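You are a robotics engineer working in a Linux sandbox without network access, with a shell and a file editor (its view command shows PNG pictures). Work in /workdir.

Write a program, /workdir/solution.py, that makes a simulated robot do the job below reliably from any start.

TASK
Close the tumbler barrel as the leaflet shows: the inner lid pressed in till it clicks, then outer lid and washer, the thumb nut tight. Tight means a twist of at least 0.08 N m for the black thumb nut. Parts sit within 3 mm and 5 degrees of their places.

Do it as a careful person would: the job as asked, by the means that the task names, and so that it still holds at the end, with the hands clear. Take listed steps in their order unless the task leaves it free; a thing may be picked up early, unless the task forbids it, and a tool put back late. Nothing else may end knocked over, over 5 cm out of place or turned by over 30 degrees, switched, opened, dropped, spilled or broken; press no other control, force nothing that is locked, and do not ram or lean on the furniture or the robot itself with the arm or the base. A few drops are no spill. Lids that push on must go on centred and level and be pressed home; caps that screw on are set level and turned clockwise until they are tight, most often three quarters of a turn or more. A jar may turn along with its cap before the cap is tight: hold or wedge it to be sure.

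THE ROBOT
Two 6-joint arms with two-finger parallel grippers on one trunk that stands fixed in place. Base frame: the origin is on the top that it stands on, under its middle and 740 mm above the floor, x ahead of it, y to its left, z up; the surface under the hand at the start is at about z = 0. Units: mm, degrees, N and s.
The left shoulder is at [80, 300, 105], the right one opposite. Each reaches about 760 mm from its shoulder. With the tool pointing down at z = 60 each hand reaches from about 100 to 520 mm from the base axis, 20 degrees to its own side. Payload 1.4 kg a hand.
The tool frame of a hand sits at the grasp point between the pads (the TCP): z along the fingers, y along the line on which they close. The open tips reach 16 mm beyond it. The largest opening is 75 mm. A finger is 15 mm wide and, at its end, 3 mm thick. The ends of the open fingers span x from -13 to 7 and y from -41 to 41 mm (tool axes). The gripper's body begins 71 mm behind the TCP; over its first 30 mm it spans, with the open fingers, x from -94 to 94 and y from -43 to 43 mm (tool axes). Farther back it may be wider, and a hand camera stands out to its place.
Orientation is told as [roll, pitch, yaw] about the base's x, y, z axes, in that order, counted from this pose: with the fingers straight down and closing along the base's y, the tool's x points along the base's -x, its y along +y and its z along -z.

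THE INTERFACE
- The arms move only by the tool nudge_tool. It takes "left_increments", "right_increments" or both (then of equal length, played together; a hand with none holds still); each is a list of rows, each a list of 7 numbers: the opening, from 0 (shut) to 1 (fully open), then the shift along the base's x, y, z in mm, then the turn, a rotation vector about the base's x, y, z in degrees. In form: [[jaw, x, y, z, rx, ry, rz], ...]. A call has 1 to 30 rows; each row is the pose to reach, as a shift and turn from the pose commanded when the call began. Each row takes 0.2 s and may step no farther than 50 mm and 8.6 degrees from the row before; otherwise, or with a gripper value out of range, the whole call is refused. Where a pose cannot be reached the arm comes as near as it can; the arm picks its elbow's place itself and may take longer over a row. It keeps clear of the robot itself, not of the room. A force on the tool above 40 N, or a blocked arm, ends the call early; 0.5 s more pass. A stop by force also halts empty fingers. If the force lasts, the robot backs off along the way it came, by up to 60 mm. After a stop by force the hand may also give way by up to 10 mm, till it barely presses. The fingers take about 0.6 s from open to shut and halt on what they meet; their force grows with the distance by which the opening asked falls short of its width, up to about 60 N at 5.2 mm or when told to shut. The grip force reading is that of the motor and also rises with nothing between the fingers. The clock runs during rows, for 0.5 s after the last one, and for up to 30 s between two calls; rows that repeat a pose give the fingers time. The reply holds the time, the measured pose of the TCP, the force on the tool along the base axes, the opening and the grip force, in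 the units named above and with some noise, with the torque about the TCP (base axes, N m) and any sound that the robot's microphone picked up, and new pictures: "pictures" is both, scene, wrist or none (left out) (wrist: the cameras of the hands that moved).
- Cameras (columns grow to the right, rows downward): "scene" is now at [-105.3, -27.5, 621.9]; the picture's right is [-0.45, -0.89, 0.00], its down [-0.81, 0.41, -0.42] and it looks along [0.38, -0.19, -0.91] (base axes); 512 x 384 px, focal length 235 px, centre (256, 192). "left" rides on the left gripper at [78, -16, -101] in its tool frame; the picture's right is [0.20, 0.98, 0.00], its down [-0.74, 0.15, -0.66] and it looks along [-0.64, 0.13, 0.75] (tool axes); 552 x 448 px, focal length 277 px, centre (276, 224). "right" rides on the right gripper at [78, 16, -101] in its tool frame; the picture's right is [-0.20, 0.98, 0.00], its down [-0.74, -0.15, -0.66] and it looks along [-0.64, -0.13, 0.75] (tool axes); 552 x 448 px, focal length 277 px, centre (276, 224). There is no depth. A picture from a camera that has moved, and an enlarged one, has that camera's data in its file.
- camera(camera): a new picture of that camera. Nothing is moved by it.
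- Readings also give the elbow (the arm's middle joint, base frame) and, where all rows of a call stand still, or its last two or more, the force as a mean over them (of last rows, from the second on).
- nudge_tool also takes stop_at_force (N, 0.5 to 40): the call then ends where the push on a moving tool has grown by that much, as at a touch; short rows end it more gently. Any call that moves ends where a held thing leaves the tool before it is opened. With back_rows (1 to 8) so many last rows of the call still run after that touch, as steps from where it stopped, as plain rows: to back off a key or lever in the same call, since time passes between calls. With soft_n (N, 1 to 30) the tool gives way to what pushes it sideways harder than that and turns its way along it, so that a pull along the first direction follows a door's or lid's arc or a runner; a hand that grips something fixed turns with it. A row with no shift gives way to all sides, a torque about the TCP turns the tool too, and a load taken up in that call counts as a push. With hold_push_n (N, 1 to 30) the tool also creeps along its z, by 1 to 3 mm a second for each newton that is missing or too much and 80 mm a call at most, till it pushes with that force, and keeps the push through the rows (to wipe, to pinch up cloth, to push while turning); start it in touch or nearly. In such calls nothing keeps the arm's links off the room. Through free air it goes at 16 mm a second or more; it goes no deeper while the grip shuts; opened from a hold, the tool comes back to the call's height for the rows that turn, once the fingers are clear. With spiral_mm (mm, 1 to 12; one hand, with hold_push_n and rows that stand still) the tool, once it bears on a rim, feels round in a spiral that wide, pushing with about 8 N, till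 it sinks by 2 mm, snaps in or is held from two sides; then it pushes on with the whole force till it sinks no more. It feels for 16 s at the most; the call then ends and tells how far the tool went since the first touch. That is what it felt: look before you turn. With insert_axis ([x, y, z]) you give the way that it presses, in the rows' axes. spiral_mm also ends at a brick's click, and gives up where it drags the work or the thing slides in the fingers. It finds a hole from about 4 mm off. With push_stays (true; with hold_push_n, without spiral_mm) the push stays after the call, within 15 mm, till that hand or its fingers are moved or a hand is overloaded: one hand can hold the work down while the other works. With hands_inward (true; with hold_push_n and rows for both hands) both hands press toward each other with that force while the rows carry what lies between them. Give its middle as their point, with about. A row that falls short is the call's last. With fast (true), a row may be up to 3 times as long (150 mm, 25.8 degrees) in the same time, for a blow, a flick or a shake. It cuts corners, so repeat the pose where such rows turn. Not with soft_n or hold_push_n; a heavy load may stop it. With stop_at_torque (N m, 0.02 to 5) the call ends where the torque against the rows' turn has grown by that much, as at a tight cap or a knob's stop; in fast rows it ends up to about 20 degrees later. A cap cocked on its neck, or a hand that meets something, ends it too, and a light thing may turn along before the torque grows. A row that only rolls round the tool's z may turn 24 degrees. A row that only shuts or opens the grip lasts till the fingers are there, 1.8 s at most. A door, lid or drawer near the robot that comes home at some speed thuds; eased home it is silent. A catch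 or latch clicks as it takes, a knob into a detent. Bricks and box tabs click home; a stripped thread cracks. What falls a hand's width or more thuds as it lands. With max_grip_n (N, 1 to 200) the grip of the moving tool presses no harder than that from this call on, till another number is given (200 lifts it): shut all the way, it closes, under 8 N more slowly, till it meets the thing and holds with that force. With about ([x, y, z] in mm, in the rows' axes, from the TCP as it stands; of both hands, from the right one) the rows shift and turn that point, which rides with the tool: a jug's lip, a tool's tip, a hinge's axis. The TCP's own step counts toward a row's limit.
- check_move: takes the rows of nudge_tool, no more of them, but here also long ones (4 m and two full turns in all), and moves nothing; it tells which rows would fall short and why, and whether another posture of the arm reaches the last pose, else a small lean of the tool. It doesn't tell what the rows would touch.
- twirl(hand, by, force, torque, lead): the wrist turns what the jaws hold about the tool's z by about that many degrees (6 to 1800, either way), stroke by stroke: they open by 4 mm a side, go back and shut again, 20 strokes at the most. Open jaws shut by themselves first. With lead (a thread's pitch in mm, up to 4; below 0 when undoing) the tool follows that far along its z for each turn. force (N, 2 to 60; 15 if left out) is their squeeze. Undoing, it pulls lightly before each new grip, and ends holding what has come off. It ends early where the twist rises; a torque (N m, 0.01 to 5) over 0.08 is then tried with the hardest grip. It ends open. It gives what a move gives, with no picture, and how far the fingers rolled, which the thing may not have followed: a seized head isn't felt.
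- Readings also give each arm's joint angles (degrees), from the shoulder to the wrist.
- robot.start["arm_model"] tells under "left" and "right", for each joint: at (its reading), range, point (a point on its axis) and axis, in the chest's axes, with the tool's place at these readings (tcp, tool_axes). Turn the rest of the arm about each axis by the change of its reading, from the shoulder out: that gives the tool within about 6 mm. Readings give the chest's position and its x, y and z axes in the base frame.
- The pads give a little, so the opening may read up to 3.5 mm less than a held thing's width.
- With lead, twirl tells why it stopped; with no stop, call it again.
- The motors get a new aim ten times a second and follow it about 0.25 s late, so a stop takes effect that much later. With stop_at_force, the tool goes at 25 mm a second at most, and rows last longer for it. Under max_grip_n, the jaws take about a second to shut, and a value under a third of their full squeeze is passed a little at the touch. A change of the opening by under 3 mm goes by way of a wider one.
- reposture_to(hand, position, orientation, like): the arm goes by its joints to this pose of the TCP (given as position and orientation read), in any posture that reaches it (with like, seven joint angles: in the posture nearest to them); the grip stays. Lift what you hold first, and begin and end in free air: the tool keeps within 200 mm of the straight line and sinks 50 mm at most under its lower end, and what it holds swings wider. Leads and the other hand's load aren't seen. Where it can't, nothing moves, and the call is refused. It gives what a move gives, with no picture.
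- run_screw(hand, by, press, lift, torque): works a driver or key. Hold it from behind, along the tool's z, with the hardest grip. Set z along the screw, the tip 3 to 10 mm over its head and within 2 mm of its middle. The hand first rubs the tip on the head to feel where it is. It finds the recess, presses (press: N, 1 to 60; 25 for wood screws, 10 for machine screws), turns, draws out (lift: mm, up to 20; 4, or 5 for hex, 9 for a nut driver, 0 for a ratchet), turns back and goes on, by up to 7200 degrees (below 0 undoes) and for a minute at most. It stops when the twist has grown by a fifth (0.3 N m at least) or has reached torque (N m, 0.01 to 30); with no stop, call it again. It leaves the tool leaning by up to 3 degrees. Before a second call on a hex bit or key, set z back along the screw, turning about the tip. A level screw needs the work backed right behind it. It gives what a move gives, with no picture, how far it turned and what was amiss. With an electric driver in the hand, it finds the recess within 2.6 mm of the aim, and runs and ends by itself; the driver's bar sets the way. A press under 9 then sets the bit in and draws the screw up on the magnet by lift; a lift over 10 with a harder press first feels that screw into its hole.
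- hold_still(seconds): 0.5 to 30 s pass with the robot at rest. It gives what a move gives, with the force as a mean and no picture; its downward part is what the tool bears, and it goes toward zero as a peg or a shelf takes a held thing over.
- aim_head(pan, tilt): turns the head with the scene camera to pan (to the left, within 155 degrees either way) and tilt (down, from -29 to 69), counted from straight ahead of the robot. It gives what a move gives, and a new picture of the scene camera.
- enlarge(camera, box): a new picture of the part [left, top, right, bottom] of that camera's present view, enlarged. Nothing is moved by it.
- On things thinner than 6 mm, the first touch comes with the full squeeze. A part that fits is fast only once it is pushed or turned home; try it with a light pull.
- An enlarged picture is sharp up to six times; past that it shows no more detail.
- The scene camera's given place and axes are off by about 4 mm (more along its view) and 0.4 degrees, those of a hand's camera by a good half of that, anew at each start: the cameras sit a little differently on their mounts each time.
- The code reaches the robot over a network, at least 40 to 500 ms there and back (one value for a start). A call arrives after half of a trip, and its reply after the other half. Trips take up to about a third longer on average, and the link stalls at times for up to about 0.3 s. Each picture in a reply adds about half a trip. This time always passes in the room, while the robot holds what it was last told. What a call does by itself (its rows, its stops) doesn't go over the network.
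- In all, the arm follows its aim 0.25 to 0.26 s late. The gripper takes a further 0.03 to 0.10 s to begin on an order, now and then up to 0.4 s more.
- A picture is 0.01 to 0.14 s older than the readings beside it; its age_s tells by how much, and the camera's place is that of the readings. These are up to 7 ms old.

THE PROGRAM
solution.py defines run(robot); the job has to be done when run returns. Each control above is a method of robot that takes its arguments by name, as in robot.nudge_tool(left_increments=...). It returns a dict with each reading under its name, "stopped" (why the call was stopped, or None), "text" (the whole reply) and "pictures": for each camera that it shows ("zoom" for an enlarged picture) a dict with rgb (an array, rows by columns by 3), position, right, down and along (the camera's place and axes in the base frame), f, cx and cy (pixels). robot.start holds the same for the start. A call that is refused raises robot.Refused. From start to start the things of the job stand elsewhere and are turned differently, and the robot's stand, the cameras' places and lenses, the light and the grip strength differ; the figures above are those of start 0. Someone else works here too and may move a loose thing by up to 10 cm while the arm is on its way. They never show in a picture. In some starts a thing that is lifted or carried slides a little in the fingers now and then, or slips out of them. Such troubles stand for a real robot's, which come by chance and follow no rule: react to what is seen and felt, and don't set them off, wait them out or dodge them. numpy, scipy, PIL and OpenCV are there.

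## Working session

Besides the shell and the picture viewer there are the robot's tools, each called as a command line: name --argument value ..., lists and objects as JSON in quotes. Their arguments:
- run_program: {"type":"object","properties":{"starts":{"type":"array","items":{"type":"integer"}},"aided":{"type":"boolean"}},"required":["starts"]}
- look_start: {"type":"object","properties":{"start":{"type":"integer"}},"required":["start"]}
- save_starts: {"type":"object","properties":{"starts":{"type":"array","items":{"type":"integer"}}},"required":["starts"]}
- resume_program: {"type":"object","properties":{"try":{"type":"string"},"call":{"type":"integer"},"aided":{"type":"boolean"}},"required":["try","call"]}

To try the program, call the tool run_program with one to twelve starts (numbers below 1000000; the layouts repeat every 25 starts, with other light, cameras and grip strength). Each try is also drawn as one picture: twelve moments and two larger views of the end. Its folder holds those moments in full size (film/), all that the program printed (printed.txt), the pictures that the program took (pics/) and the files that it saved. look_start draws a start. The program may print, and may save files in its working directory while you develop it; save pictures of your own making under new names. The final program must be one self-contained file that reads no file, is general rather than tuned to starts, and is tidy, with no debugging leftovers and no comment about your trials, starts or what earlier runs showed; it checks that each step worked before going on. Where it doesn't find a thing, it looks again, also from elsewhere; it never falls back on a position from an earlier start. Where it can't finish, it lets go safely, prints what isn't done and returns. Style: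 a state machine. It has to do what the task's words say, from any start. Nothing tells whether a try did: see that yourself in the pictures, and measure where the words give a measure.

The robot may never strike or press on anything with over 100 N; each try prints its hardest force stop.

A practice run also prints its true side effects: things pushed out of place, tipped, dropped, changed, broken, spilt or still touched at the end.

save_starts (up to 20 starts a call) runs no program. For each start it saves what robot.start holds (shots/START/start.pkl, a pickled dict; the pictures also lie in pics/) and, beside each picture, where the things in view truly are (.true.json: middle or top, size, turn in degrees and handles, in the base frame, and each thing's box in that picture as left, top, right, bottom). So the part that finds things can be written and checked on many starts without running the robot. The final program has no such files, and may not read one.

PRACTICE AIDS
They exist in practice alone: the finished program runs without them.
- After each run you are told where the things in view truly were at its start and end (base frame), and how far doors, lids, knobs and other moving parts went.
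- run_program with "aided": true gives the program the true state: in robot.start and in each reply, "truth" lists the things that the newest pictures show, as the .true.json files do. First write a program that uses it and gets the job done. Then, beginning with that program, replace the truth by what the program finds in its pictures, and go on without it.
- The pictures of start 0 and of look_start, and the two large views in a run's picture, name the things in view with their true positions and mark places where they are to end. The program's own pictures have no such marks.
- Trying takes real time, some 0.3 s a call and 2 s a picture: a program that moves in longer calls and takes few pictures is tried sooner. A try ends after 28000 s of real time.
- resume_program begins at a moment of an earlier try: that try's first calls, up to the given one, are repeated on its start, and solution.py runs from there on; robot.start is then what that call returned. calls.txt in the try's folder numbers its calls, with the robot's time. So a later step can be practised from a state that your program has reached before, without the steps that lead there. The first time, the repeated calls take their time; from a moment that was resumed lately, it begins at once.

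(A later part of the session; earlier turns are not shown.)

```bash
cd /workdir; ls; wc -l src/*.py; cat mk.sh; cat src/a_head.py src/b_vision.py
```

```text
cal2.py
cal3.pkl
cal3.py
calib.py
dev.py
devtools.py
exp.py
lag.py
lay.pkl
lay.py
log.txt
mk.sh
mkres.py
mont.py
off.py
pics
rings.json
runs
shots
show.py
show2.py
sl.py
solution.py
src
src_old1
st.py
start0
sv.py
sv2.py
sv3.py
t1.py
t10.py
t11.py
t12.py
t13.py
t14.py
t14b.py
t15.py
t16.py
t17.py
t18.py
t19.py
t2.py
t20.py
t3.py
t4.py
t5.py
t6.py
t7.py
t8.py
t9.py
unw.py
v
vc.py
vg.py
vl.py
   47 src/a_head.py
  314 src/b_vision.py
   43 src/c_shapes.py
   67 src/d_kin.py
  113 src/e_scene.py
  168 src/f_room.py
  261 src/g_arm.py
  287 src/h_hand.py
  445 src/i_job.py
 1745 total
#!/bin/bash
cd /workdir; cat src/[a-z]_*.py "$@" > solution.py
from collections import namedtuple

import cv2
import numpy as np
from scipy.optimize import least_squares
from scipy.spatial.transform import Rotation

UP = np.array([0.0, 0.0, 1.0])
DOWN = np.diag([-1.0, 1.0, -1.0])       # tool axes with the fingers straight down


def unit(v):
    v = np.asarray(v, float)
    return v / max(np.linalg.norm(v), 1e-12)


def norm(v):
    return float(np.linalg.norm(v))


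def turn(vector):
    """Rotation matrix of a rotation vector in degrees."""
    return Rotation.from_rotvec(np.radians(vector)).as_matrix()


def turn_vector(matrix):
    return np.degrees(Rotation.from_matrix(matrix).as_rotvec())


def angle(a, b):
    return float(np.degrees(np.arctan2(norm(np.cross(a, b)), np.dot(a, b))))


def swing(a, b):
    """The shortest rotation that takes direction a to direction b."""
    return turn(unit(np.cross(a, b)) * angle(a, b))


def across(axis):
    """Two unit vectors at right angles to the axis and to each other."""
    u = unit(np.cross([0.0, 1.0, 0.0] if abs(axis[1]) < 0.9 else [1.0, 0.0, 0.0], axis))
    return u, np.cross(axis, u)


def wrap(degrees):
    return (degrees + 180.0) % 360.0 - 180.0


# ---------------------------------------------------------------- pictures

GREY = np.full(3, 1 / 3, np.float32)


class View:
    """A picture with its camera."""

    def __init__(self, picture):
        self.rgb = np.asarray(picture["rgb"])[:, :, :3].astype(np.float32)
        self.pos = np.array(picture["position"], float)
        axes = np.array([picture["right"], picture["down"], picture["along"]], float)
        self.axes = Rotation.from_matrix(axes).as_matrix()
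        self.f = float(picture["f"])
        self.centre = np.array([picture["cx"], picture["cy"]], float) - 0.5
        self.size = np.array(self.rgb.shape[1::-1])
        self.blocked = np.zeros(self.rgb.shape[:2], np.uint8)
        self.cache = {}

    def project(self, points):
        local = (np.asarray(points, float) - self.pos) @ self.axes.T
        return local[..., :2] / np.maximum(local[..., 2:], 1.0) * self.f + self.centre

    def depth(self, point):
        return float((np.asarray(point) - self.pos) @ self.axes[2])

    def scale(self, point):
        """Pixels per mm at a point."""
        return self.f / max(self.depth(point), 1.0)

    def ray(self, pixels):
        xy = (np.asarray(pixels, float) - self.centre) / self.f
        return np.concatenate([xy, np.ones_like(xy[..., :1])], -1) @ self.axes

    def on_level(self, pixels, z):
        ray = self.ray(pixels)
        return self.pos + ray * (z - self.pos[2]) / np.minimum(ray[..., 2:], -1e-3)

    def box(self, point, radius):
        """The part of the picture that holds a ball, or None if it is out of view."""
        pixels = self.project(np.asarray(point) + radius * np.vstack([self.axes, -self.axes]))
        middle = (pixels.min(0) + pixels.max(0)) / 2
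        if self.depth(point) < 20 or (middle < 0).any() or (middle > self.size).any():
            return None
        half = self.size * np.clip((np.ptp(pixels, axis=0) / self.size).max(), 1 / 6, 1) / 2
        middle = np.clip(middle, half, self.size - half)
        return [int(round(x)) for x in (*(middle - half), *(middle + half))]

    def shows(self, pixels, margin=2):
        index = np.clip(np.rint(pixels), 0, self.size - 1).astype(int)
        inside = ((pixels >= margin) & (pixels <= self.size - 1 - margin)).all(-1)
        return inside & (self.blocked[index[..., 1], index[..., 0]] == 0)

    def block(self, corners=(), balls=()):
        """Marks a convex body, given by its corners, and balls (x, y, z, radius) as not to be looked at."""
        if len(corners):
            cv2.fillConvexPoly(self.blocked, cv2.convexHull(np.rint(self.project(corners)).astype(np.int32)), 1)
        for ball in balls:
            if self.depth(ball[:3]) > ball[3]:
                centre = tuple(int(round(c)) for c in np.clip(self.project(ball[:3]), -1e5, 1e5))
                cv2.circle(self.blocked, centre, int(ball[3] * self.scale(ball[:3])), 1, -1)

    def blurred(self, sigma, low, high):
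        """A blurred part of the picture that holds the pixels from low to high, and its top left corner."""
        patch, corner = self.cache.get(sigma, (self.rgb[:0, :0], low))
        if (low < corner).any() or (high > corner + patch.shape[1::-1]).any():
            corner, end = np.maximum(low - 60, 0), high + 60
            patch = cv2.GaussianBlur(self.rgb[corner[1]:end[1], corner[0]:end[0]], (0, 0), sigma)
            self.cache = dict([*self.cache.items()][-3:] + [(sigma, (patch, corner))])
        return patch, corner

    def sample(self, pixels, sigma=0.7):
        flat = np.clip(np.asarray(pixels, np.float32).reshape(-1, 2), 0, self.size - 1)
        padded = np.resize(flat, ((len(flat) // 1024 + 1) * 1024, 2))
        patch, corner = self.blurred(round(sigma, 1), padded.min(0).astype(int), np.ceil(padded.max(0)).astype(int) + 1)
        out = cv2.remap(patch, (padded - corner).astype(np.float32).reshape(-1, 1024, 2), None, cv2.INTER_LINEAR,
                        borderMode=cv2.BORDER_REPLICATE)
        return out.reshape(-1, 3)[:len(flat)].reshape(np.shape(pixels)[:-1] + (3,))


def step_strength(kind, inside, outside):
    """How well the colour step across an edge agrees with the kind of edge, relative to the light."""
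    step = outside - inside
    light = (outside + inside) @ GREY / 2 + 25.0
    if kind in ("any", "rim", "hole"):
        return np.sqrt(step ** 2 @ GREY) / light
    if kind in ("dark", "bright"):
        return step @ GREY / light * (1 if kind == "dark" else -1)
    if kind in ("brass", "to brass"):
        return step[..., 2] / light * (1 if kind == "brass" else -1)
    red = (step[..., 0] - step[..., 1]) / light
    if kind == "red":
        return -red + 0.15 * np.abs(step @ GREY) / light
    if kind == "to red":
        return 0.7 * red - 0.4 * step[..., 1] / light
    warm = (step[..., 0] - step[..., 2]) / light
    return warm * (0.5 if kind == "to orange" else -0.5)


class Shape:
    """A round part. Rings are (radius, height, arc, kind of edge, weight); the arc is 'near', 'far' or
    'all' as seen by the camera. Sides are (radius, bottom, top, kind, weight); solids hide what is behind.
    The bulk is a stack of cylinders (radius, top). The face is (colour, inner radius, outer radius, height).
    Gleam gives the rings of a part whose face mirrors the light."""

    def __init__(self, name, bulk, rings, face=None, sides=(), solids=(), slack=0.45, grip=None, gleam=None):
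        self.name, self.bulk, self.slack = name, bulk, slack
        self.looks = [self] + ([Shape(name, bulk, gleam, face)] if gleam else [])
        (self.radius, self.shoulder), self.grip = bulk[0], grip
        self.rings, self.face, self.sides, self.solids = list(rings), face, list(sides), list(solids)

    def outline(self, eye, density=1.0):
        """Edge points seen from `eye` (part's frame): points, points a bit outside, kinds, weights, edges."""
        bearing, distance = np.arctan2(eye[1], eye[0]), max(np.hypot(eye[0], eye[1]), 1e-6)
        points, tangents, outward, kinds, weights, edges = [], [], [], [], [], []

        def add(p, t, o, kind, weight, edge):
            points.append(p), tangents.append(t), outward.append(o)
            kinds.extend([kind] * len(p)), weights.extend([weight] * len(p)), edges.extend([edge] * len(p))

        for edge, (r, z, arc, kind, weight) in enumerate(self.rings):
            count = max(int(density * (28 + 110 * r / self.radius)), 8)
            a = (np.arange(count) + 0.5) * 2 * np.pi / count
            facing = np.cos(a) - r / distance
            a = bearing + a[{"all": a >= 0, "near": facing > 0.06, "far": facing < -0.03}[arc]]
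            radial = np.stack([np.cos(a), np.sin(a), 0 * a], 1)
            add(radial * r + UP * z, np.cross(UP, radial), radial, kind, weight, edge)
        for edge, (r, z0, z1, kind, weight) in enumerate(self.sides, len(self.rings)):
            if distance > 1.15 * r:
                z = np.linspace(z0, z1, max(int(density * 14), 3))
                for a in bearing + np.arccos(r / distance) * np.array([1, -1]):
                    radial = np.tile([np.cos(a), np.sin(a), 0.0], (len(z), 1))
                    add(radial * r + np.outer(z, UP), np.tile(UP, (len(z), 1)), radial, kind, weight, edge)
        points = np.concatenate(points)
        seen = np.ones(len(points), bool)
        ray = eye - points
        for r, z0, z1 in self.solids:
            rise = np.where(np.abs(ray[:, 2]) < 1e-6, 1e-6, ray[:, 2])
            enter, leave = np.sort([(z0 + 0.3 - points[:, 2]) / rise, (z1 - 0.3 - points[:, 2]) / rise], 0)
            nearest = -(points[:, :2] * ray[:, :2]).sum(1) / np.maximum((ray[:, :2] ** 2).sum(1), 1e-9)
            t = np.clip(nearest, np.maximum(enter, 0), np.maximum(leave, 0))
            seen &= (leave <= 0) | (np.linalg.norm(points[:, :2] + ray[:, :2] * t[:, None], axis=1) > r - 0.3)
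        return (points[seen], np.concatenate(tangents)[seen], np.concatenate(outward)[seen],
                np.array(kinds)[seen], np.array(weights)[seen], np.array(edges)[seen])


class Sighting:
    """Where a round part is: the middle of its foot, its axis, and how well the picture bears that out."""

    def __init__(self, foot, axis=UP, support=0.0, seen=1.0):
        self.foot, self.axis = np.array(foot, float), unit(axis)
        self.support, self.seen = support, seen

    def at(self, height):
        return self.foot + self.axis * height

    def moved(self, axes, origin):
        return Sighting(axes @ self.foot + origin, axes @ self.axis, self.support, self.seen)

    def within(self, axes, origin):
        return self.moved(axes.T, -axes.T @ origin)


def edge_points(view, shape, pose, density=1.0):
    """The part's edges in the picture: points, pixels, outward normals, kinds, weights, edge numbers."""
    basis = np.array([*across(pose.axis), pose.axis])
    local, tangent, outward, kinds, weights, edges = shape.outline(basis @ (view.pos - pose.foot), density)
    points = pose.foot + local @ basis
    pixels = view.project(points)
    along = view.project(points + 0.1 * tangent @ basis) - pixels
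    normals = along[:, ::-1] * [1, -1] / np.maximum(np.linalg.norm(along, axis=1, keepdims=True), 1e-9)
    normals *= np.sign((normals * (view.project(points + 0.1 * outward @ basis) - pixels)).sum(1))[:, None]
    return points, pixels, normals, kinds, weights, edges


def find_edges(view, pixels, normals, kinds, reach):
    """Along each normal the best edge within `reach` pixels: its offset and its strength."""
    sigma = max(0.8, reach / 9.0)
    pace = max(0.5, reach / 16.0)
    gap = max(int(round(1.1 * sigma / pace)), 1)
    count = int(np.ceil(reach / pace)) + gap + 1
    offsets = np.arange(-count, count + 1) * pace
    line = pixels[:, None] + offsets[None, :, None] * normals[:, None]
    side = normals[:, None, ::-1] * [1.5, -1.5]
    colours = sum(view.sample(line + k * side, sigma) for k in (-1, 0, 1)) / 3
    strength = np.zeros((len(pixels), len(offsets) - 2 * gap))
    for kind in set(kinds):
        rows = kinds == kind
        strength[rows] = step_strength(kind, colours[rows, :-2 * gap], colours[rows, 2 * gap:])
    offsets = offsets[gap + 1:-gap - 1]
    left, middle, right = strength[:, :-2], strength[:, 1:-1], strength[:, 2:]
    merit = np.where((middle >= left) & (middle >= right) & (middle > 0), middle, 0.0)
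    liking = merit * np.exp(-(offsets / reach) ** 2)
    for kind, order in (("rim", 1), ("hole", -1)):
        rows = kinds == kind
        passed = np.maximum.accumulate(merit[rows, ::order], 1)
        liking[rows, 1 if order > 0 else -2::order] *= np.exp(-(passed[:, :-1] / 0.06) ** 2) + 0.02
    best = liking.argmax(1)
    rows = np.arange(len(pixels))
    a, b, c = left[rows, best], middle[rows, best], right[rows, best]
    shift = np.clip(0.5 * (a - c) / np.minimum(a - 2 * b + c, -1e-9), -0.5, 0.5)
    return offsets[best] + shift * pace, merit[rows, best]


def fit_shape(view, shape, pose, reach=4.0, tilt_doubt=10.0, height_doubt=30.0):
    """Draws the part's edges onto those of the picture, from `reach` mm off down to a pixel."""
    start, px = pose, view.scale(pose.foot)
    fine = max(2.0, shape.slack * px)
    steps = list(np.geomspace(max(reach * px, fine), fine, 7)) + [fine, fine]
    support = seen = 0.0
    for span in steps:
        points, pixels, normals, kinds, weights, _ = edge_points(view, shape, pose)
        shown = view.shows(pixels, 3)
        if shown.sum() < 15:
            return Sighting(pose.foot, pose.axis, 0.0, 0.0)
        seen = weights[shown].sum() / weights.sum()
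        points, pixels, normals, kinds, weights = (x[shown] for x in (points, pixels, normals, kinds, weights))
        offset, strength = find_edges(view, pixels, normals, kinds, span)
        u, v = across(pose.axis)
        pivot = points.mean(0)
        moves = [np.tile(e, (len(points), 1)) for e in np.eye(3)]
        moves += [np.cross(np.radians(e), points - pivot) for e in (u, v)]
        jacobian = np.stack([((view.project(points + 0.01 * m) - pixels) * normals).sum(1) * 100 for m in moves], 1)
        lean = np.degrees(np.cross(pose.axis, start.axis))
        prior = np.zeros((3, 5))
        prior[0, :3], prior[1, 3], prior[2, 4] = start.axis / height_doubt, 1 / tilt_doubt, 1 / tilt_doubt
        wanted = np.array([(start.foot - pose.foot) @ start.axis / height_doubt,
                           lean @ u / tilt_doubt, lean @ v / tilt_doubt])
        trust = weights * np.clip(strength / 0.12, 0, 1) / (0.5 * span) ** 2
        change = np.zeros(5)
        for width in (0.7, 0.4, 0.25, 0.2):
            w = trust / (1 + ((offset - jacobian @ change) / (width * span)) ** 2) ** 2
            change = np.linalg.solve((jacobian.T * w) @ jacobian + prior.T @ prior + 1e-4 * np.eye(5),
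                                     (jacobian.T * w) @ offset + prior.T @ wanted)
        rotation = turn(change[3] * u + change[4] * v)
        pose = Sighting(pivot + rotation @ (pose.foot - pivot) + change[:3], rotation @ pose.axis)
        close = np.exp(-((offset - jacobian @ change) / (0.45 * fine)) ** 2)
        support = float((weights * close * np.clip(strength / 0.06, 0, 1)).sum() / weights.sum())
    return Sighting(pose.foot, pose.axis, support, seen)


def likely_places(view, shape, pose, spread, pace, count=3, rises=(0.0,)):
    """Slides the part's outline over its own level, `spread` mm each way; gives the best places."""
    points, pixels, normals, kinds, weights, _ = edge_points(view, shape, pose, 0.45)
    sigma = max(0.8, 0.5 * pace * view.scale(pose.foot))
    u, v = across(pose.axis)
    grid = np.arange(-spread, spread + 0.01, pace)
    sight = unit(view.pos - pose.foot)
    shifts = (grid[:, None, None] * u + grid[None, :, None] * v).reshape(-1, 3)
    shifts = np.concatenate([shifts + sight * rise for rise in rises])
    pixels = view.project(points[None] + shifts[:, None])
    inside, outside, before, after = (view.sample(pixels + 1.2 * sigma * way, sigma) for way in
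                                      (-normals, normals, normals[:, ::-1] * [1, -1], normals[:, ::-1] * [-1, 1]))
    strength = -step_strength("any", before, after)
    for kind in set(kinds):
        rows = kinds == kind
        strength[:, rows] += step_strength(kind, inside[:, rows], outside[:, rows])
    shown = view.shows(pixels) * weights
    score = (np.tanh(np.maximum(strength, -0.03) / 0.12) * shown).sum(1) / (0.7 * shown.sum(1) + 0.3 * weights.sum())
    places = []
    for _ in range(count):
        best = score.argmax()
        places.append(Sighting(pose.foot + shifts[best], pose.axis, float(score[best])))
        apart = np.cross(shifts - shifts[best], sight)
        score[np.linalg.norm(apart, axis=1) < 2.5 * pace] = -9
    return places


def circle(pose, radius, height, count=24):
    u, v = across(pose.axis)
    a = np.arange(count)[:, None] * 2 * np.pi / count
    return pose.at(height) + radius * (np.cos(a) * u + np.sin(a) * v)


def right_colour(view, shape, pose):
    """Whether the part's face has the colour that it should have."""
    if shape.face is None:
        return True
    colour, inner, outer, height = shape.face
    pixels = view.project(np.concatenate([circle(pose, r, height) for r in np.linspace(inner, outer, 3)]))
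    pixels = pixels[view.shows(pixels)]
    if len(pixels) < 6:
        return True
    red, green, blue = face = np.median(view.sample(pixels), 0)
    around = np.percentile(view.sample(view.project(circle(pose, shape.radius + 6, 0))).mean(-1), 70)
    tint = (face.max() - face.min()) / (face.mean() + 25)
    if colour == "black":
        return face.mean() < 0.75 * around and tint < 0.25
    if colour == "steel":
        return tint < 0.25
    return (red + green) / 2 - blue > 0.12 * face.mean() or face.mean() > max(around, 200)


def locate(view, shape, guess, spread, tilt_doubt=10.0, height_doubt=30.0, rises=(0.0,)):
    """The part within `spread` mm of the guess. A part that may lean is also tried at steep angles."""
    pace = min(max(spread / 14, 0.8), 0.12 * shape.radius + 1)
    found = []
    for look in shape.looks:
        for place in likely_places(view, look, guess, spread, pace, 3, rises) if spread > 1 else [guess]:
            for _ in range(1 + (spread > 1)):
                place = fit_shape(view, look, place, max(1.5 * pace, 0.1 * shape.radius), tilt_doubt, height_doubt)
                if place.support > 0.75 and right_colour(view, shape, place):
                    return place
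                found.append(place)
    middle = max(found, key=lambda pose: pose.support).at(shape.shoulder / 2)
    if tilt_doubt > 15:
        for lean in (0.3, 0.8):
            for axis in circle(Sighting([0, 0, 0], guess.axis), lean, 1, 6):
                start = Sighting(middle - unit(axis) * shape.shoulder / 2, axis)
                start = likely_places(view, shape, start, 0.4 * shape.radius, pace, 1)[0]
                found.append(fit_shape(view, shape, start, 1.5 * pace + 1, tilt_doubt, height_doubt))
    found = [pose for pose in found if right_colour(view, shape, pose)]
    return max(found, key=lambda pose: pose.support * min(2 * pose.seen, 1), default=Sighting(guess.foot, guess.axis))
```

```bash
cd /workdir; cat src/c_shapes.py src/d_kin.py
```

```text
# ---------------------------------------------------------------- the parts

# How a part is taken: its width there, the height of the fingertips, of the approach above that, and the squeeze.
Grip = namedtuple("Grip", "width tips rise force")
INNER = Shape("inner lid", [(36.5, 7), (9, 18), (3, 44)],
              rings=[(33.25, 6.7, "all", "to red", 1), (36.55, 5.5, "far", "red", 0.7), (36.4, 0.9, "near", "red", 0.4),
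                     (9, 6.6, "near", "dark", 0.6), (9, 17.4, "near", "bright", 0.6)],
              face=("steel", 14, 29, 7), solids=[(9, 7, 18), (3.7, 18, 44)], grip=Grip(18, 8.5, 55, 40))
OUTER = Shape("outer lid", [(45.5, 8), (14, 19)],
              rings=[(45.2, 7.7, "far", "rim", 1), (45.2, 7.9, "near", "rim", 1), (13.45, 18.9, "far", "rim", 0.4),
                     (13.5, 18.85, "near", "rim", 0.5), (3.95, 18.9, "all", "dark", 0.7)],
              face=("steel", 22, 41, 8), grip=Grip(28, 10, 40, 40))
WASHER = Shape("washer", [(10, 2)],
               rings=[(10, 1.5, "far", "brass", 1), (10, 0.55, "near", "brass", 1),
                      (3.25, 1.3, "near", "to brass", 0.7), (3.3, 0.7, "far", "to brass", 0.7)],
               gleam=[(9.4, 2, "all", "bright", 1), (3.8, 2, "all", "dark", 1)],
               face=("brass", 5, 8, 2), grip=Grip(19.5, -2.0, 35, 25))
NUT = Shape("thumb nut", [(14.4, 14)],
            rings=[(14.1, 13.4, "far", "dark", 1), (14.1, 4.5, "near", "dark", 1), (3.35, 13.6, "all", "dark", 0.7)],
            face=("black", 5, 11, 14), sides=[(14.1, 6, 12.5, "dark", 0.5)], slack=1.0, grip=Grip(27.5, 4.5, 40, 40))
STUD_TIP = Shape("stud", [(2.1, 0)], rings=[(2.1, 0, "all", "rim", 1)], slack=0.3)
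STUD_TOP = 112.0
# The height of each part's foot above the barrel's: where it belongs, and where it first meets the barrel or stud.
SEAT = {INNER: 68.0, OUTER: 74.0, WASHER: 93.0, NUT: 95.0}
ENTRY = {INNER: 80.0, OUTER: 106.0, WASHER: STUD_TOP, NUT: STUD_TOP}


def seated(shape, count):
    """The first rings of a part, at its seat on the barrel."""
    return [(r, z + SEAT[shape], *rest) for r, z, *rest in shape.rings[:count]]


BAND = [(42, 1.6, "near", "dark", 0.4), (42.35, 25.3, "near", "orange", 1), (42.15, 49.5, "near", "to orange", 1)]
MOUTH = [(42, 78.5, "far", "dark", 1)]
BARREL = Shape("barrel", [(42, 80)], BAND + MOUTH + [(32, 67.7, "far", "dark", 0.5), (37, 78.2, "far", "dark", 0.3)],
               sides=[(42, 54, 78, "dark", 1)])
WITH_INNER = Shape("barrel", [(42, 80), (9, 85), (3, STUD_TOP)], BAND + MOUTH + seated(INNER, 1),
                   sides=BARREL.sides, solids=[(3.7, 85, STUD_TOP)])
WITH_OUTER = Shape("barrel", [(45.5, 82), (14, 95), (3, STUD_TOP)], BAND + seated(OUTER, 2), solids=[(45.5, 74, 82)])
CLOSED = Shape("barrel", [(45.5, 82), (14, STUD_TOP)], WITH_OUTER.rings, solids=WITH_OUTER.solids)
AFTER = {INNER: WITH_INNER, OUTER: WITH_OUTER, WASHER: WITH_OUTER, NUT: CLOSED}      # the barrel with each part on

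# ---------------------------------------------------------------- arm geometry

ARM_AXIS = {"left": np.array([60.0, 300.0, 0.0]), "right": np.array([60.0, -300.0, 0.0])}
SHOULDER = np.array([20.0, 0.0, 105.0])
UPPER_ARM, FOREARM, FOREARM_BEND, WRIST_LINK = 264.0, 252.25, 103.76, 74.0
WRIST_TO_TCP = np.array([44.0, 0.0, 166.3])
# Joints: bearing of the arm's plane, shoulder, elbow, wrist pitch, sideways lean, roll.
JOINT_LOW = np.array([-140.0, -60.0, 8.0, -85.0, -85.0, -116.0])
JOINT_HIGH = np.array([140.0, 112.0, 170.0, 87.0, 85.0, 116.0])


def spin(axis, degrees):
    """Rotation matrices about base axis 0, 1 or 2."""
    a = np.radians(np.asarray(degrees, float))
    i, j = (axis + 1) % 3, (axis + 2) % 3
    m = np.zeros(a.shape + (3, 3))
    m[..., axis, axis] = 1
    m[..., i, i] = m[..., j, j] = np.cos(a)
    m[..., j, i], m[..., i, j] = np.sin(a), -np.sin(a)
    return m


def forward(side, joints):
    """Tool axes, TCP, and the shoulder, elbow and wrist points, for one or many sets of joints."""
    q = np.moveaxis(np.asarray(joints, float), -1, 0)
    plane = spin(2, q[0])
    shoulder = ARM_AXIS[side] + plane @ SHOULDER
    elbow = shoulder + (plane @ spin(1, q[1]))[..., 2] * UPPER_ARM
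    wrist = elbow + (plane @ spin(1, q[1] + q[2] - FOREARM_BEND))[..., 0] * FOREARM
    link = plane @ spin(1, q[1] + q[2] + q[3] - 180)
    axes = link @ spin(0, q[4]) @ spin(2, q[5]) @ DOWN
    return axes, wrist - link[..., 2] * WRIST_LINK + axes @ WRIST_TO_TCP, (shoulder, elbow, wrist)


def inverse(side, axes, tcp):
    """Joints for one or many tool poses; NaN where the arm is too short."""
    centre = tcp - axes @ WRIST_TO_TCP - ARM_AXIS[side]
    bearing = np.degrees(np.arctan2(centre[..., 1], centre[..., 0]))
    m = spin(2, -bearing) @ axes @ DOWN
    pitch = np.arctan2(m[..., 0, 2], m[..., 2, 2])
    lean = -np.degrees(np.arcsin(np.clip(m[..., 1, 2], -1, 1)))
    roll = np.degrees(np.arctan2(m[..., 1, 0], m[..., 1, 1]))
    out = np.hypot(centre[..., 0], centre[..., 1]) + WRIST_LINK * np.sin(pitch) - SHOULDER[0]
    up = centre[..., 2] + WRIST_LINK * np.cos(pitch) - SHOULDER[2]
    span = np.hypot(out, up)
    with np.errstate(invalid="ignore", divide="ignore"):
        shoulder = np.arctan2(out, up) - np.arccos((UPPER_ARM ** 2 + span ** 2 - FOREARM ** 2) / (2 * UPPER_ARM * span))
    rise = np.degrees(np.arctan2(up - UPPER_ARM * np.cos(shoulder), out - UPPER_ARM * np.sin(shoulder)))
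    shoulder, arm = np.degrees(shoulder), FOREARM_BEND - rise
    return np.stack([bearing, shoulder, arm - shoulder, np.degrees(pitch) + 180 - arm, lean, roll], -1)


def joint_room(joints):
    """Degrees to the nearest joint limit; negative beyond it or out of reach."""
    return np.nan_to_num(np.minimum(joints - JOINT_LOW, JOINT_HIGH - joints).min(-1), nan=-99.0)


def hand_balls(side, opening):
    """Balls (x, y, z, radius) in the tool frame that cover the hand and its camera."""
    y, eye = opening / 2, 16 if side == "right" else -16
    finger = [(0, y + 2, 11, 5), (-2, y + 6, -6, 10), (-6, y + 12, -28, 16), (-10, y + 17, -52, 22),
              (-45, y + 17, -62, 22), (-70, y + 17, -66, 20), (-20, 25, -85, 25), (-68, 25, -85, 26)]
    body = [(-44, 0, -120, 36), (-44, 0, -165, 45), (-44, 0, -205, 45), (-80, 0, -110, 20),
            (15, eye / 2, -125, 12), (45, eye, -115, 12), (82, eye, -104, 21)]
    return np.array(finger + [(x, -y, z, r) for x, y, z, r in finger] + body, float)
```

```bash
cd /workdir; cat src/e_scene.py src/f_room.py
```

```text
# ---------------------------------------------------------------- finding things with the head camera

# Brightness of the leaflet's printed face in cells of 15 mm, from the top left.
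LEAFLET_PRINT = np.array([[float(cell) for cell in row] for row in """
    9887668878777766799999999999 9887777788877777789999999999 8899973689987768998766999868
    8999975899987779998777999878 8853369999889998767899999999 8610017997568997545799987999
    8500006984337997555899987999 8500016983336996444798877888 8511227984346987334787776778
    8610127984447987334887766777 7875578898678888756877766677 6688852799976888887767667788
    7888876898741478889986568888 8886799997553557889854445788 8887789897344447888644344588
    8876678886011117888543034588 8854568886111127888543234588 7843358886111127888644444688
    7853358888310148888864446888 6766677777766677777877677777""".split()], np.float32)
WORK_AREA = np.array([[-90.0, -590.0], [710.0, 410.0]])
BOARD_HALF, BOARD_TOP = np.array([115.0, 100.0]), 9.0
RIB_PLACE, RIB_TOP = np.array([50.0, 55.0]), 17.0      # the washer lies ready on a rib across the board


def grid(*ranges):
    return np.stack(np.meshgrid(*ranges, indexing="ij"), -1).reshape(-1, len(ranges))


def laid_out(points, places):
    """Points of a thing's own frame in the base frame, for each of its places (x, y, yaw)."""
    return np.einsum("nij,kj->nki", spin(2, places[:, 2]), points) + (places * [1, 1, 0])[:, None]


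def best_place(score, places, pace):
    """The place (x, y, yaw) that scores best among those given, refined by ever smaller steps."""
    scores = np.concatenate([score(chunk, True) for chunk in np.array_split(places, len(places) // 3000 + 1)])
    found = []
    for place in places[np.argsort(-scores)[:6]]:
        for size in (1, 0.6, 0.35, 0.2, 0.1, 0.05):
            near = place + grid(*[np.linspace(-1, 1, 5)] * 3) * pace * size
            fine = score(near, False)
            place = near[fine.argmax()]
        found.append((float(fine.max()), tuple(place)))
    merit, place = max(found)
    return np.array(place), merit


def find_leaflet(view):
    """The leaflet's place (x, y, yaw), or None."""
    def score(places, coarse):
        cell = 30.0 if coarse else 15.0
        wanted = cv2.resize(LEAFLET_PRINT, None, fx=15 / cell, fy=15 / cell, interpolation=cv2.INTER_AREA).ravel()
        up, sideways = grid(np.arange(300 - cell / 2, 0, -cell), np.arange(-210 + cell / 2, 210, cell)).T
        pixels = view.project(laid_out(np.stack([sideways, 0.5 * up - 96.5, 0.866 * up], 1), places))
        shown = view.shows(pixels)
        count = np.maximum(shown.sum(1, keepdims=True), 1)
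        a, b = view.sample(pixels, view.f * cell / 1900).mean(-1) * shown, wanted * shown
        a, b = ((x - x.sum(1, keepdims=True) / count) * shown for x in (a, b))
        return (a * b).sum(1) / np.sqrt((a * a).sum(1) * (b * b).sum(1) + 1e3) * np.sqrt(shown.mean(1))

    places = grid(np.arange(100, 700, 25.0), np.arange(-500, 500, 25.0), np.arange(-180, 180, 10.0))
    facing = (spin(2, places[:, 2])[:, :2, 1] * (places[:, :2] - view.pos[:2])).sum(1) > -100
    place, merit = best_place(score, places[facing], np.array([20.0, 20.0, 8.0]))
    return place if merit > 0.6 else None


def stitch(whole, tiles):
    """One sharp picture out of enlarged tiles, with the whole picture filling in around them."""
    gain = tiles[0]["f"] / whole["f"]
    rgb = cv2.resize(np.asarray(whole["rgb"], np.float32), None, fx=gain, fy=gain, interpolation=cv2.INTER_LINEAR)
    for tile in tiles:
        sharp = np.asarray(tile["rgb"], np.float32)
        left, top = (max(int(round(whole[c] * gain - tile[c])), 0) for c in ("cx", "cy"))
        region = rgb[top:top + sharp.shape[0], left:left + sharp.shape[1]]
        sharp = sharp[:region.shape[0], :region.shape[1]]
        region[:] = sharp * np.median((region + 1) / (cv2.GaussianBlur(sharp, (0, 0), gain / 2) + 1), (0, 1))
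    return View(dict(whole, rgb=rgb, f=tiles[0]["f"], cx=whole["cx"] * gain, cy=whole["cy"] * gain))


def find_board(view):
    """The wooden board's place (x, y, yaw), or None."""
    along = np.linspace(-0.85, 0.85, 7)
    outward = np.repeat([[1, 0], [-1, 0], [0, 1], [0, -1]], len(along), 0)
    edge = (outward + np.abs(outward[:, ::-1]) * np.tile(along, 4)[:, None]) * BOARD_HALF

    def warmth(places, offset):
        points = np.column_stack([edge + outward * offset, np.full(len(edge), BOARD_TOP - 2)])
        pixels = view.project(laid_out(points, places))
        colour = view.sample(pixels, max(0.4 * abs(offset), 1.0))
        return np.where(view.shows(pixels), (colour[..., 0] - colour[..., 2]) / (colour.mean(-1) + 25), np.nan)

    def score(places, coarse):
        steps = [warmth(places, -offset) - warmth(places, offset) for offset in ((16,) if coarse else (2.5, 6, 12))]
        return np.nan_to_num(np.clip(np.array(steps) / 0.3, -1, 1), nan=0.2).mean((0, 2))

    places = grid(*(np.arange(low + 60, high - 60, 16.0) for low, high in WORK_AREA.T), np.arange(0, 180, 10.0))
    place, merit = best_place(score, places, np.array([12.0, 12.0, 6.0]))
    return place if merit > 0.4 else None


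def lean_doubt(shape):
    """How far a part may lean as it lies on the table."""
    return 0.3 if shape.grip is None else 10.0 if shape is WASHER else 20.0


def candidates(view, shape, hints=()):
    """Sightings of what may be the part, at the hinted places or anywhere in the work area, the likeliest first."""
    places = []
    for x, y in grid(*(np.arange(low + 40, high, 80.0) for low, high in WORK_AREA.T)):
        pixels = view.project(grid(*[np.arange(-44, 45, 4.0)] * 2, [0]) + [x, y, 4])
        colours = view.sample(pixels[view.shows(pixels)], 1.5)
        if len(colours) > 20 and np.ptp(colours, axis=0).max() > 0.3 * np.median(colours):
            for look in shape.looks:
                places += likely_places(view, look, Sighting([x, y, 4]), 40, 0.08 * shape.radius + 1.4, 3)
    found = [locate(view, shape, Sighting(hint), 18, 10, 8) for hint in hints]
    found = [pose for pose in found if pose.support > 0.5]
    for place in sorted(places, key=lambda p: -p.support)[:12]:
        if all(norm((place.foot - other.foot)[:2]) > 0.7 * shape.radius for other in found):
            found.append(locate(view, shape, place, 0, min(lean_doubt(shape), 10 if found else 90), 8))
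    return sorted(found, key=lambda pose: -pose.support * min(1.5 * pose.seen, 1))

# ---------------------------------------------------------------- what stands in the way

POLE = (np.array([0.0, 0.0, 0.0]), np.array([-130.0, 0.0, 620.0]), 30.0)


def to_segment(points, a, b):
    along = np.clip(((points - a) * (b - a)).sum(-1) / ((b - a) ** 2).sum(-1), 0, 1)
    return np.linalg.norm(points - a - along[..., None] * (b - a), axis=-1)


def to_box(points, middle, half):
    over = np.abs(points - middle) - half
    return np.linalg.norm(np.maximum(over, 0), axis=-1) + np.minimum(over.max(-1), 0)


def to_post(points, foot, radius, top):
    """Distance to an upright cylinder."""
    out, up = np.hypot(points[..., 0] - foot[0], points[..., 1] - foot[1]) - radius, points[..., 2] - top
    return np.hypot(np.maximum(out, 0), np.maximum(up, 0)) + np.minimum(np.maximum(out, up), 0)


def own_frame(points, place):
    """Points in the frame of a thing at (x, y, yaw)."""
    return (points - place * [1, 1, 0]) @ spin(2, place[2])


class Stay:
    """What is known beforehand about a part for as long as it lies still: its place and lean, and their doubts."""

    def __init__(self, shape, pose, doubt, level):
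        self.level = level
        self.values = np.r_[pose.at(shape.shoulder), 0, 0]
        self.doubts = np.array([doubt, doubt, 0.4, 0.15, 0.15] if level else [doubt, doubt, 8, 30, 30])


class Room:
    """The things on the table, as far as they are known."""

    def __init__(self):
        self.leaflet = self.board = None
        self.parts, self.stays = {}, {}
        self.misses = []                # places where a part was taken to be, and was not
        self.barrel = BARREL            # its shape with what has been put on it
        self.heard = ""

    @property
    def clicked(self):
        """Whether the inner lid has been heard to click in, and not to pop out again."""
        return self.heard.rfind("snap") > self.heard.rfind("pop")

    def rebuild(self, shape):
        """Notes that a part has become one with the barrel."""
        self.parts[shape], self.stays[shape] = self.parts.pop(self.barrel), self.stays.pop(self.barrel)
        self.barrel = shape

    def forget(self, shape):
        self.misses.append((shape, self.parts.pop(shape).foot))

    def often_missed(self, shape, pose):
        return sum(missed is shape and norm(foot - pose.foot) < 15 for missed, foot in self.misses) > 1

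    def on_barrel(self, pose):
        barrel = self.parts.get(self.barrel)
        return barrel is not None and pose.foot[2] > 50 and norm((pose.foot - barrel.foot)[:2]) < 55

    def put(self, shape, pose, doubt=50.0):
        """Notes a new resting place of a part."""
        past = float(self.past_board(pose.foot))
        flat = past < -0.6 * shape.radius - 6 or past > shape.radius + 6
        on_rib = shape is WASHER and self.on_rib(pose)
        ground = RIB_TOP if on_rib else self.ground(pose.foot)
        level = on_rib or flat and angle(pose.axis, UP) < (25 if shape is WASHER else 5) and abs(pose.foot[2] - ground) < 6
        if level:
            pose = Sighting([*pose.at(shape.shoulder / 2)[:2], ground], UP, pose.support)
        self.parts[shape], self.stays[shape] = pose, Stay(shape, pose, doubt, level)

    def update(self, shape, pose):
        """Notes a better measure of a part that has not been moved far."""
        if self.stays[shape].level and angle(pose.axis, UP) < 4:
            pose = Sighting(pose.at(shape.shoulder) - UP * shape.shoulder, UP, pose.support)
        self.parts[shape] = pose
        return pose

    def block_fixtures(self, view):
        """Hides the leaflet, the pole and the arms' feet in a picture."""
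        if self.leaflet is not None:
            corners = [(x, y, z) for x in (-214, 214) for y, z in ((-98, 2), (55, 270), (98, 2))]
            view.block(laid_out(np.array(corners, float), self.leaflet[None])[0])
        view.block(balls=[(*(POLE[1] * t), 44 if t == 0 else 20) for t in np.linspace(0, 0.8, 40)])
        for axis in ARM_AXIS.values():
            view.block(axis + grid([-36, 36], [-98, 98], [4]), [(*axis[:2], z, 45) for z in (30, 70, 110)])

    def to_leaflet(self, points):
        if self.leaflet is None:
            return np.full(points.shape[:-1], 1e3)
        x, y, z = np.moveaxis(own_frame(points, self.leaflet), -1, 0)
        section = np.max([0.5 * z - 0.866 * (y + 96.5), 0.988 * (y - 98) + 0.155 * z, z - 266], 0)
        return np.where(section > 0, np.hypot(section, np.maximum(np.abs(x) - 210, 0)),
                        np.maximum(section, np.abs(x) - 210))

    def past_board(self, points):
        """How far points lie outside the board's outline; negative inside."""
        if self.board is None:
            return np.full(np.shape(points)[:-1], 1e3)
        return to_box(own_frame(np.asarray(points), self.board)[..., :2], 0, BOARD_HALF)

    def ground(self, points):
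        return np.where(self.past_board(points) < 0, BOARD_TOP, 0.0)

    def rested(self, shape, pose, eye):
        """Moves a sighting along the line of sight till the part rests on what is under it."""
        sight = pose.at(shape.shoulder) - eye
        for _ in range(2):
            under = np.concatenate([circle(pose, shape.radius * part, 0) for part in (0.3, 0.6, 0.9)])
            gap = np.sort(under[:, 2] - self.ground(under))[1]
            if shape is WASHER and self.on_rib(pose):
                gap = pose.foot[2] - RIB_TOP
            pose = Sighting(pose.foot - sight * gap / sight[2], pose.axis, pose.support, pose.seen)
        return pose

    def on_rib(self, pose):
        return (self.board is not None and pose.foot[2] < 2 * RIB_TOP
                and norm(np.abs(own_frame(pose.foot, self.board)[:2]) - RIB_PLACE) < 20)

    def hints(self, shape):
        """Where a part is likely to lie."""
        if shape is not WASHER or self.board is None:
            return []
        return laid_out(grid(*np.outer(RIB_PLACE, [-1, 1]), [RIB_TOP]), self.board[None])[0]

    def could_lie(self, shape, pose):
        """Whether a sighting on the table is to be believed."""
        return (self.to_fixtures(pose.at(10)) > 0 and min(norm(pose.foot - axis) for axis in ARM_AXIS.values()) < 620
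                and (shape is not WASHER or angle(pose.axis, UP) < 30) and not self.often_missed(shape, pose))

    def free_spots(self, shape):
        """Flat places between the things on the table where a part can be set down."""
        corners = [*ARM_AXIS.values(), *(part.foot for part in self.parts.values() if part.foot[2] < 50)]
        corners += list(laid_out(grid(*np.outer(BOARD_HALF, [-1, 1]), [0]), self.board[None])[0])
        table = cv2.convexHull(np.array(corners, np.float32)[:, :2].copy())
        spots = grid(*(np.arange(low, high, 25.0) for low, high in WORK_AREA.T), [0])
        spots[:, 2] = self.ground(spots)
        to_rib = np.linalg.norm(np.abs(own_frame(spots, self.board)[:, :2]) - RIB_PLACE, axis=1)
        free = (np.abs(self.past_board(spots)) > shape.radius + 10) & (self.to_things(spots, (shape,)) > shape.radius + 35)
        free &= (to_rib > shape.radius + 25) | (self.past_board(spots) > 0)
        return [spot for spot in spots[free] if cv2.pointPolygonTest(table, (spot[0], spot[1]), True) > shape.radius]

    def to_ground(self, points):
        over_board = np.hypot(np.maximum(self.past_board(points), 0), np.maximum(points[..., 2] - BOARD_TOP, 0))
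        return np.minimum(points[..., 2], over_board)

    def to_fixtures(self, points):
        distance = np.minimum(self.to_leaflet(points), to_segment(points, *POLE[:2]) - POLE[2])
        distance = np.minimum(distance, to_post(points, POLE[0], 48, 20))
        for axis in ARM_AXIS.values():
            distance = np.minimum(distance, to_post(points, axis, 45, 140))
            distance = np.minimum(distance, to_box(points, axis, [38, 100, 8]))
        return distance

    def to_things(self, points, ignore=()):
        distance = self.to_fixtures(points)
        for shape, part in self.parts.items():
            if shape not in ignore:
                for radius, top in shape.bulk:
                    rise = radius * np.hypot(*part.axis[:2])
                    distance = np.minimum(distance, to_post(points, part.at(top), radius, part.at(top)[2] + rise))
        return distance
```

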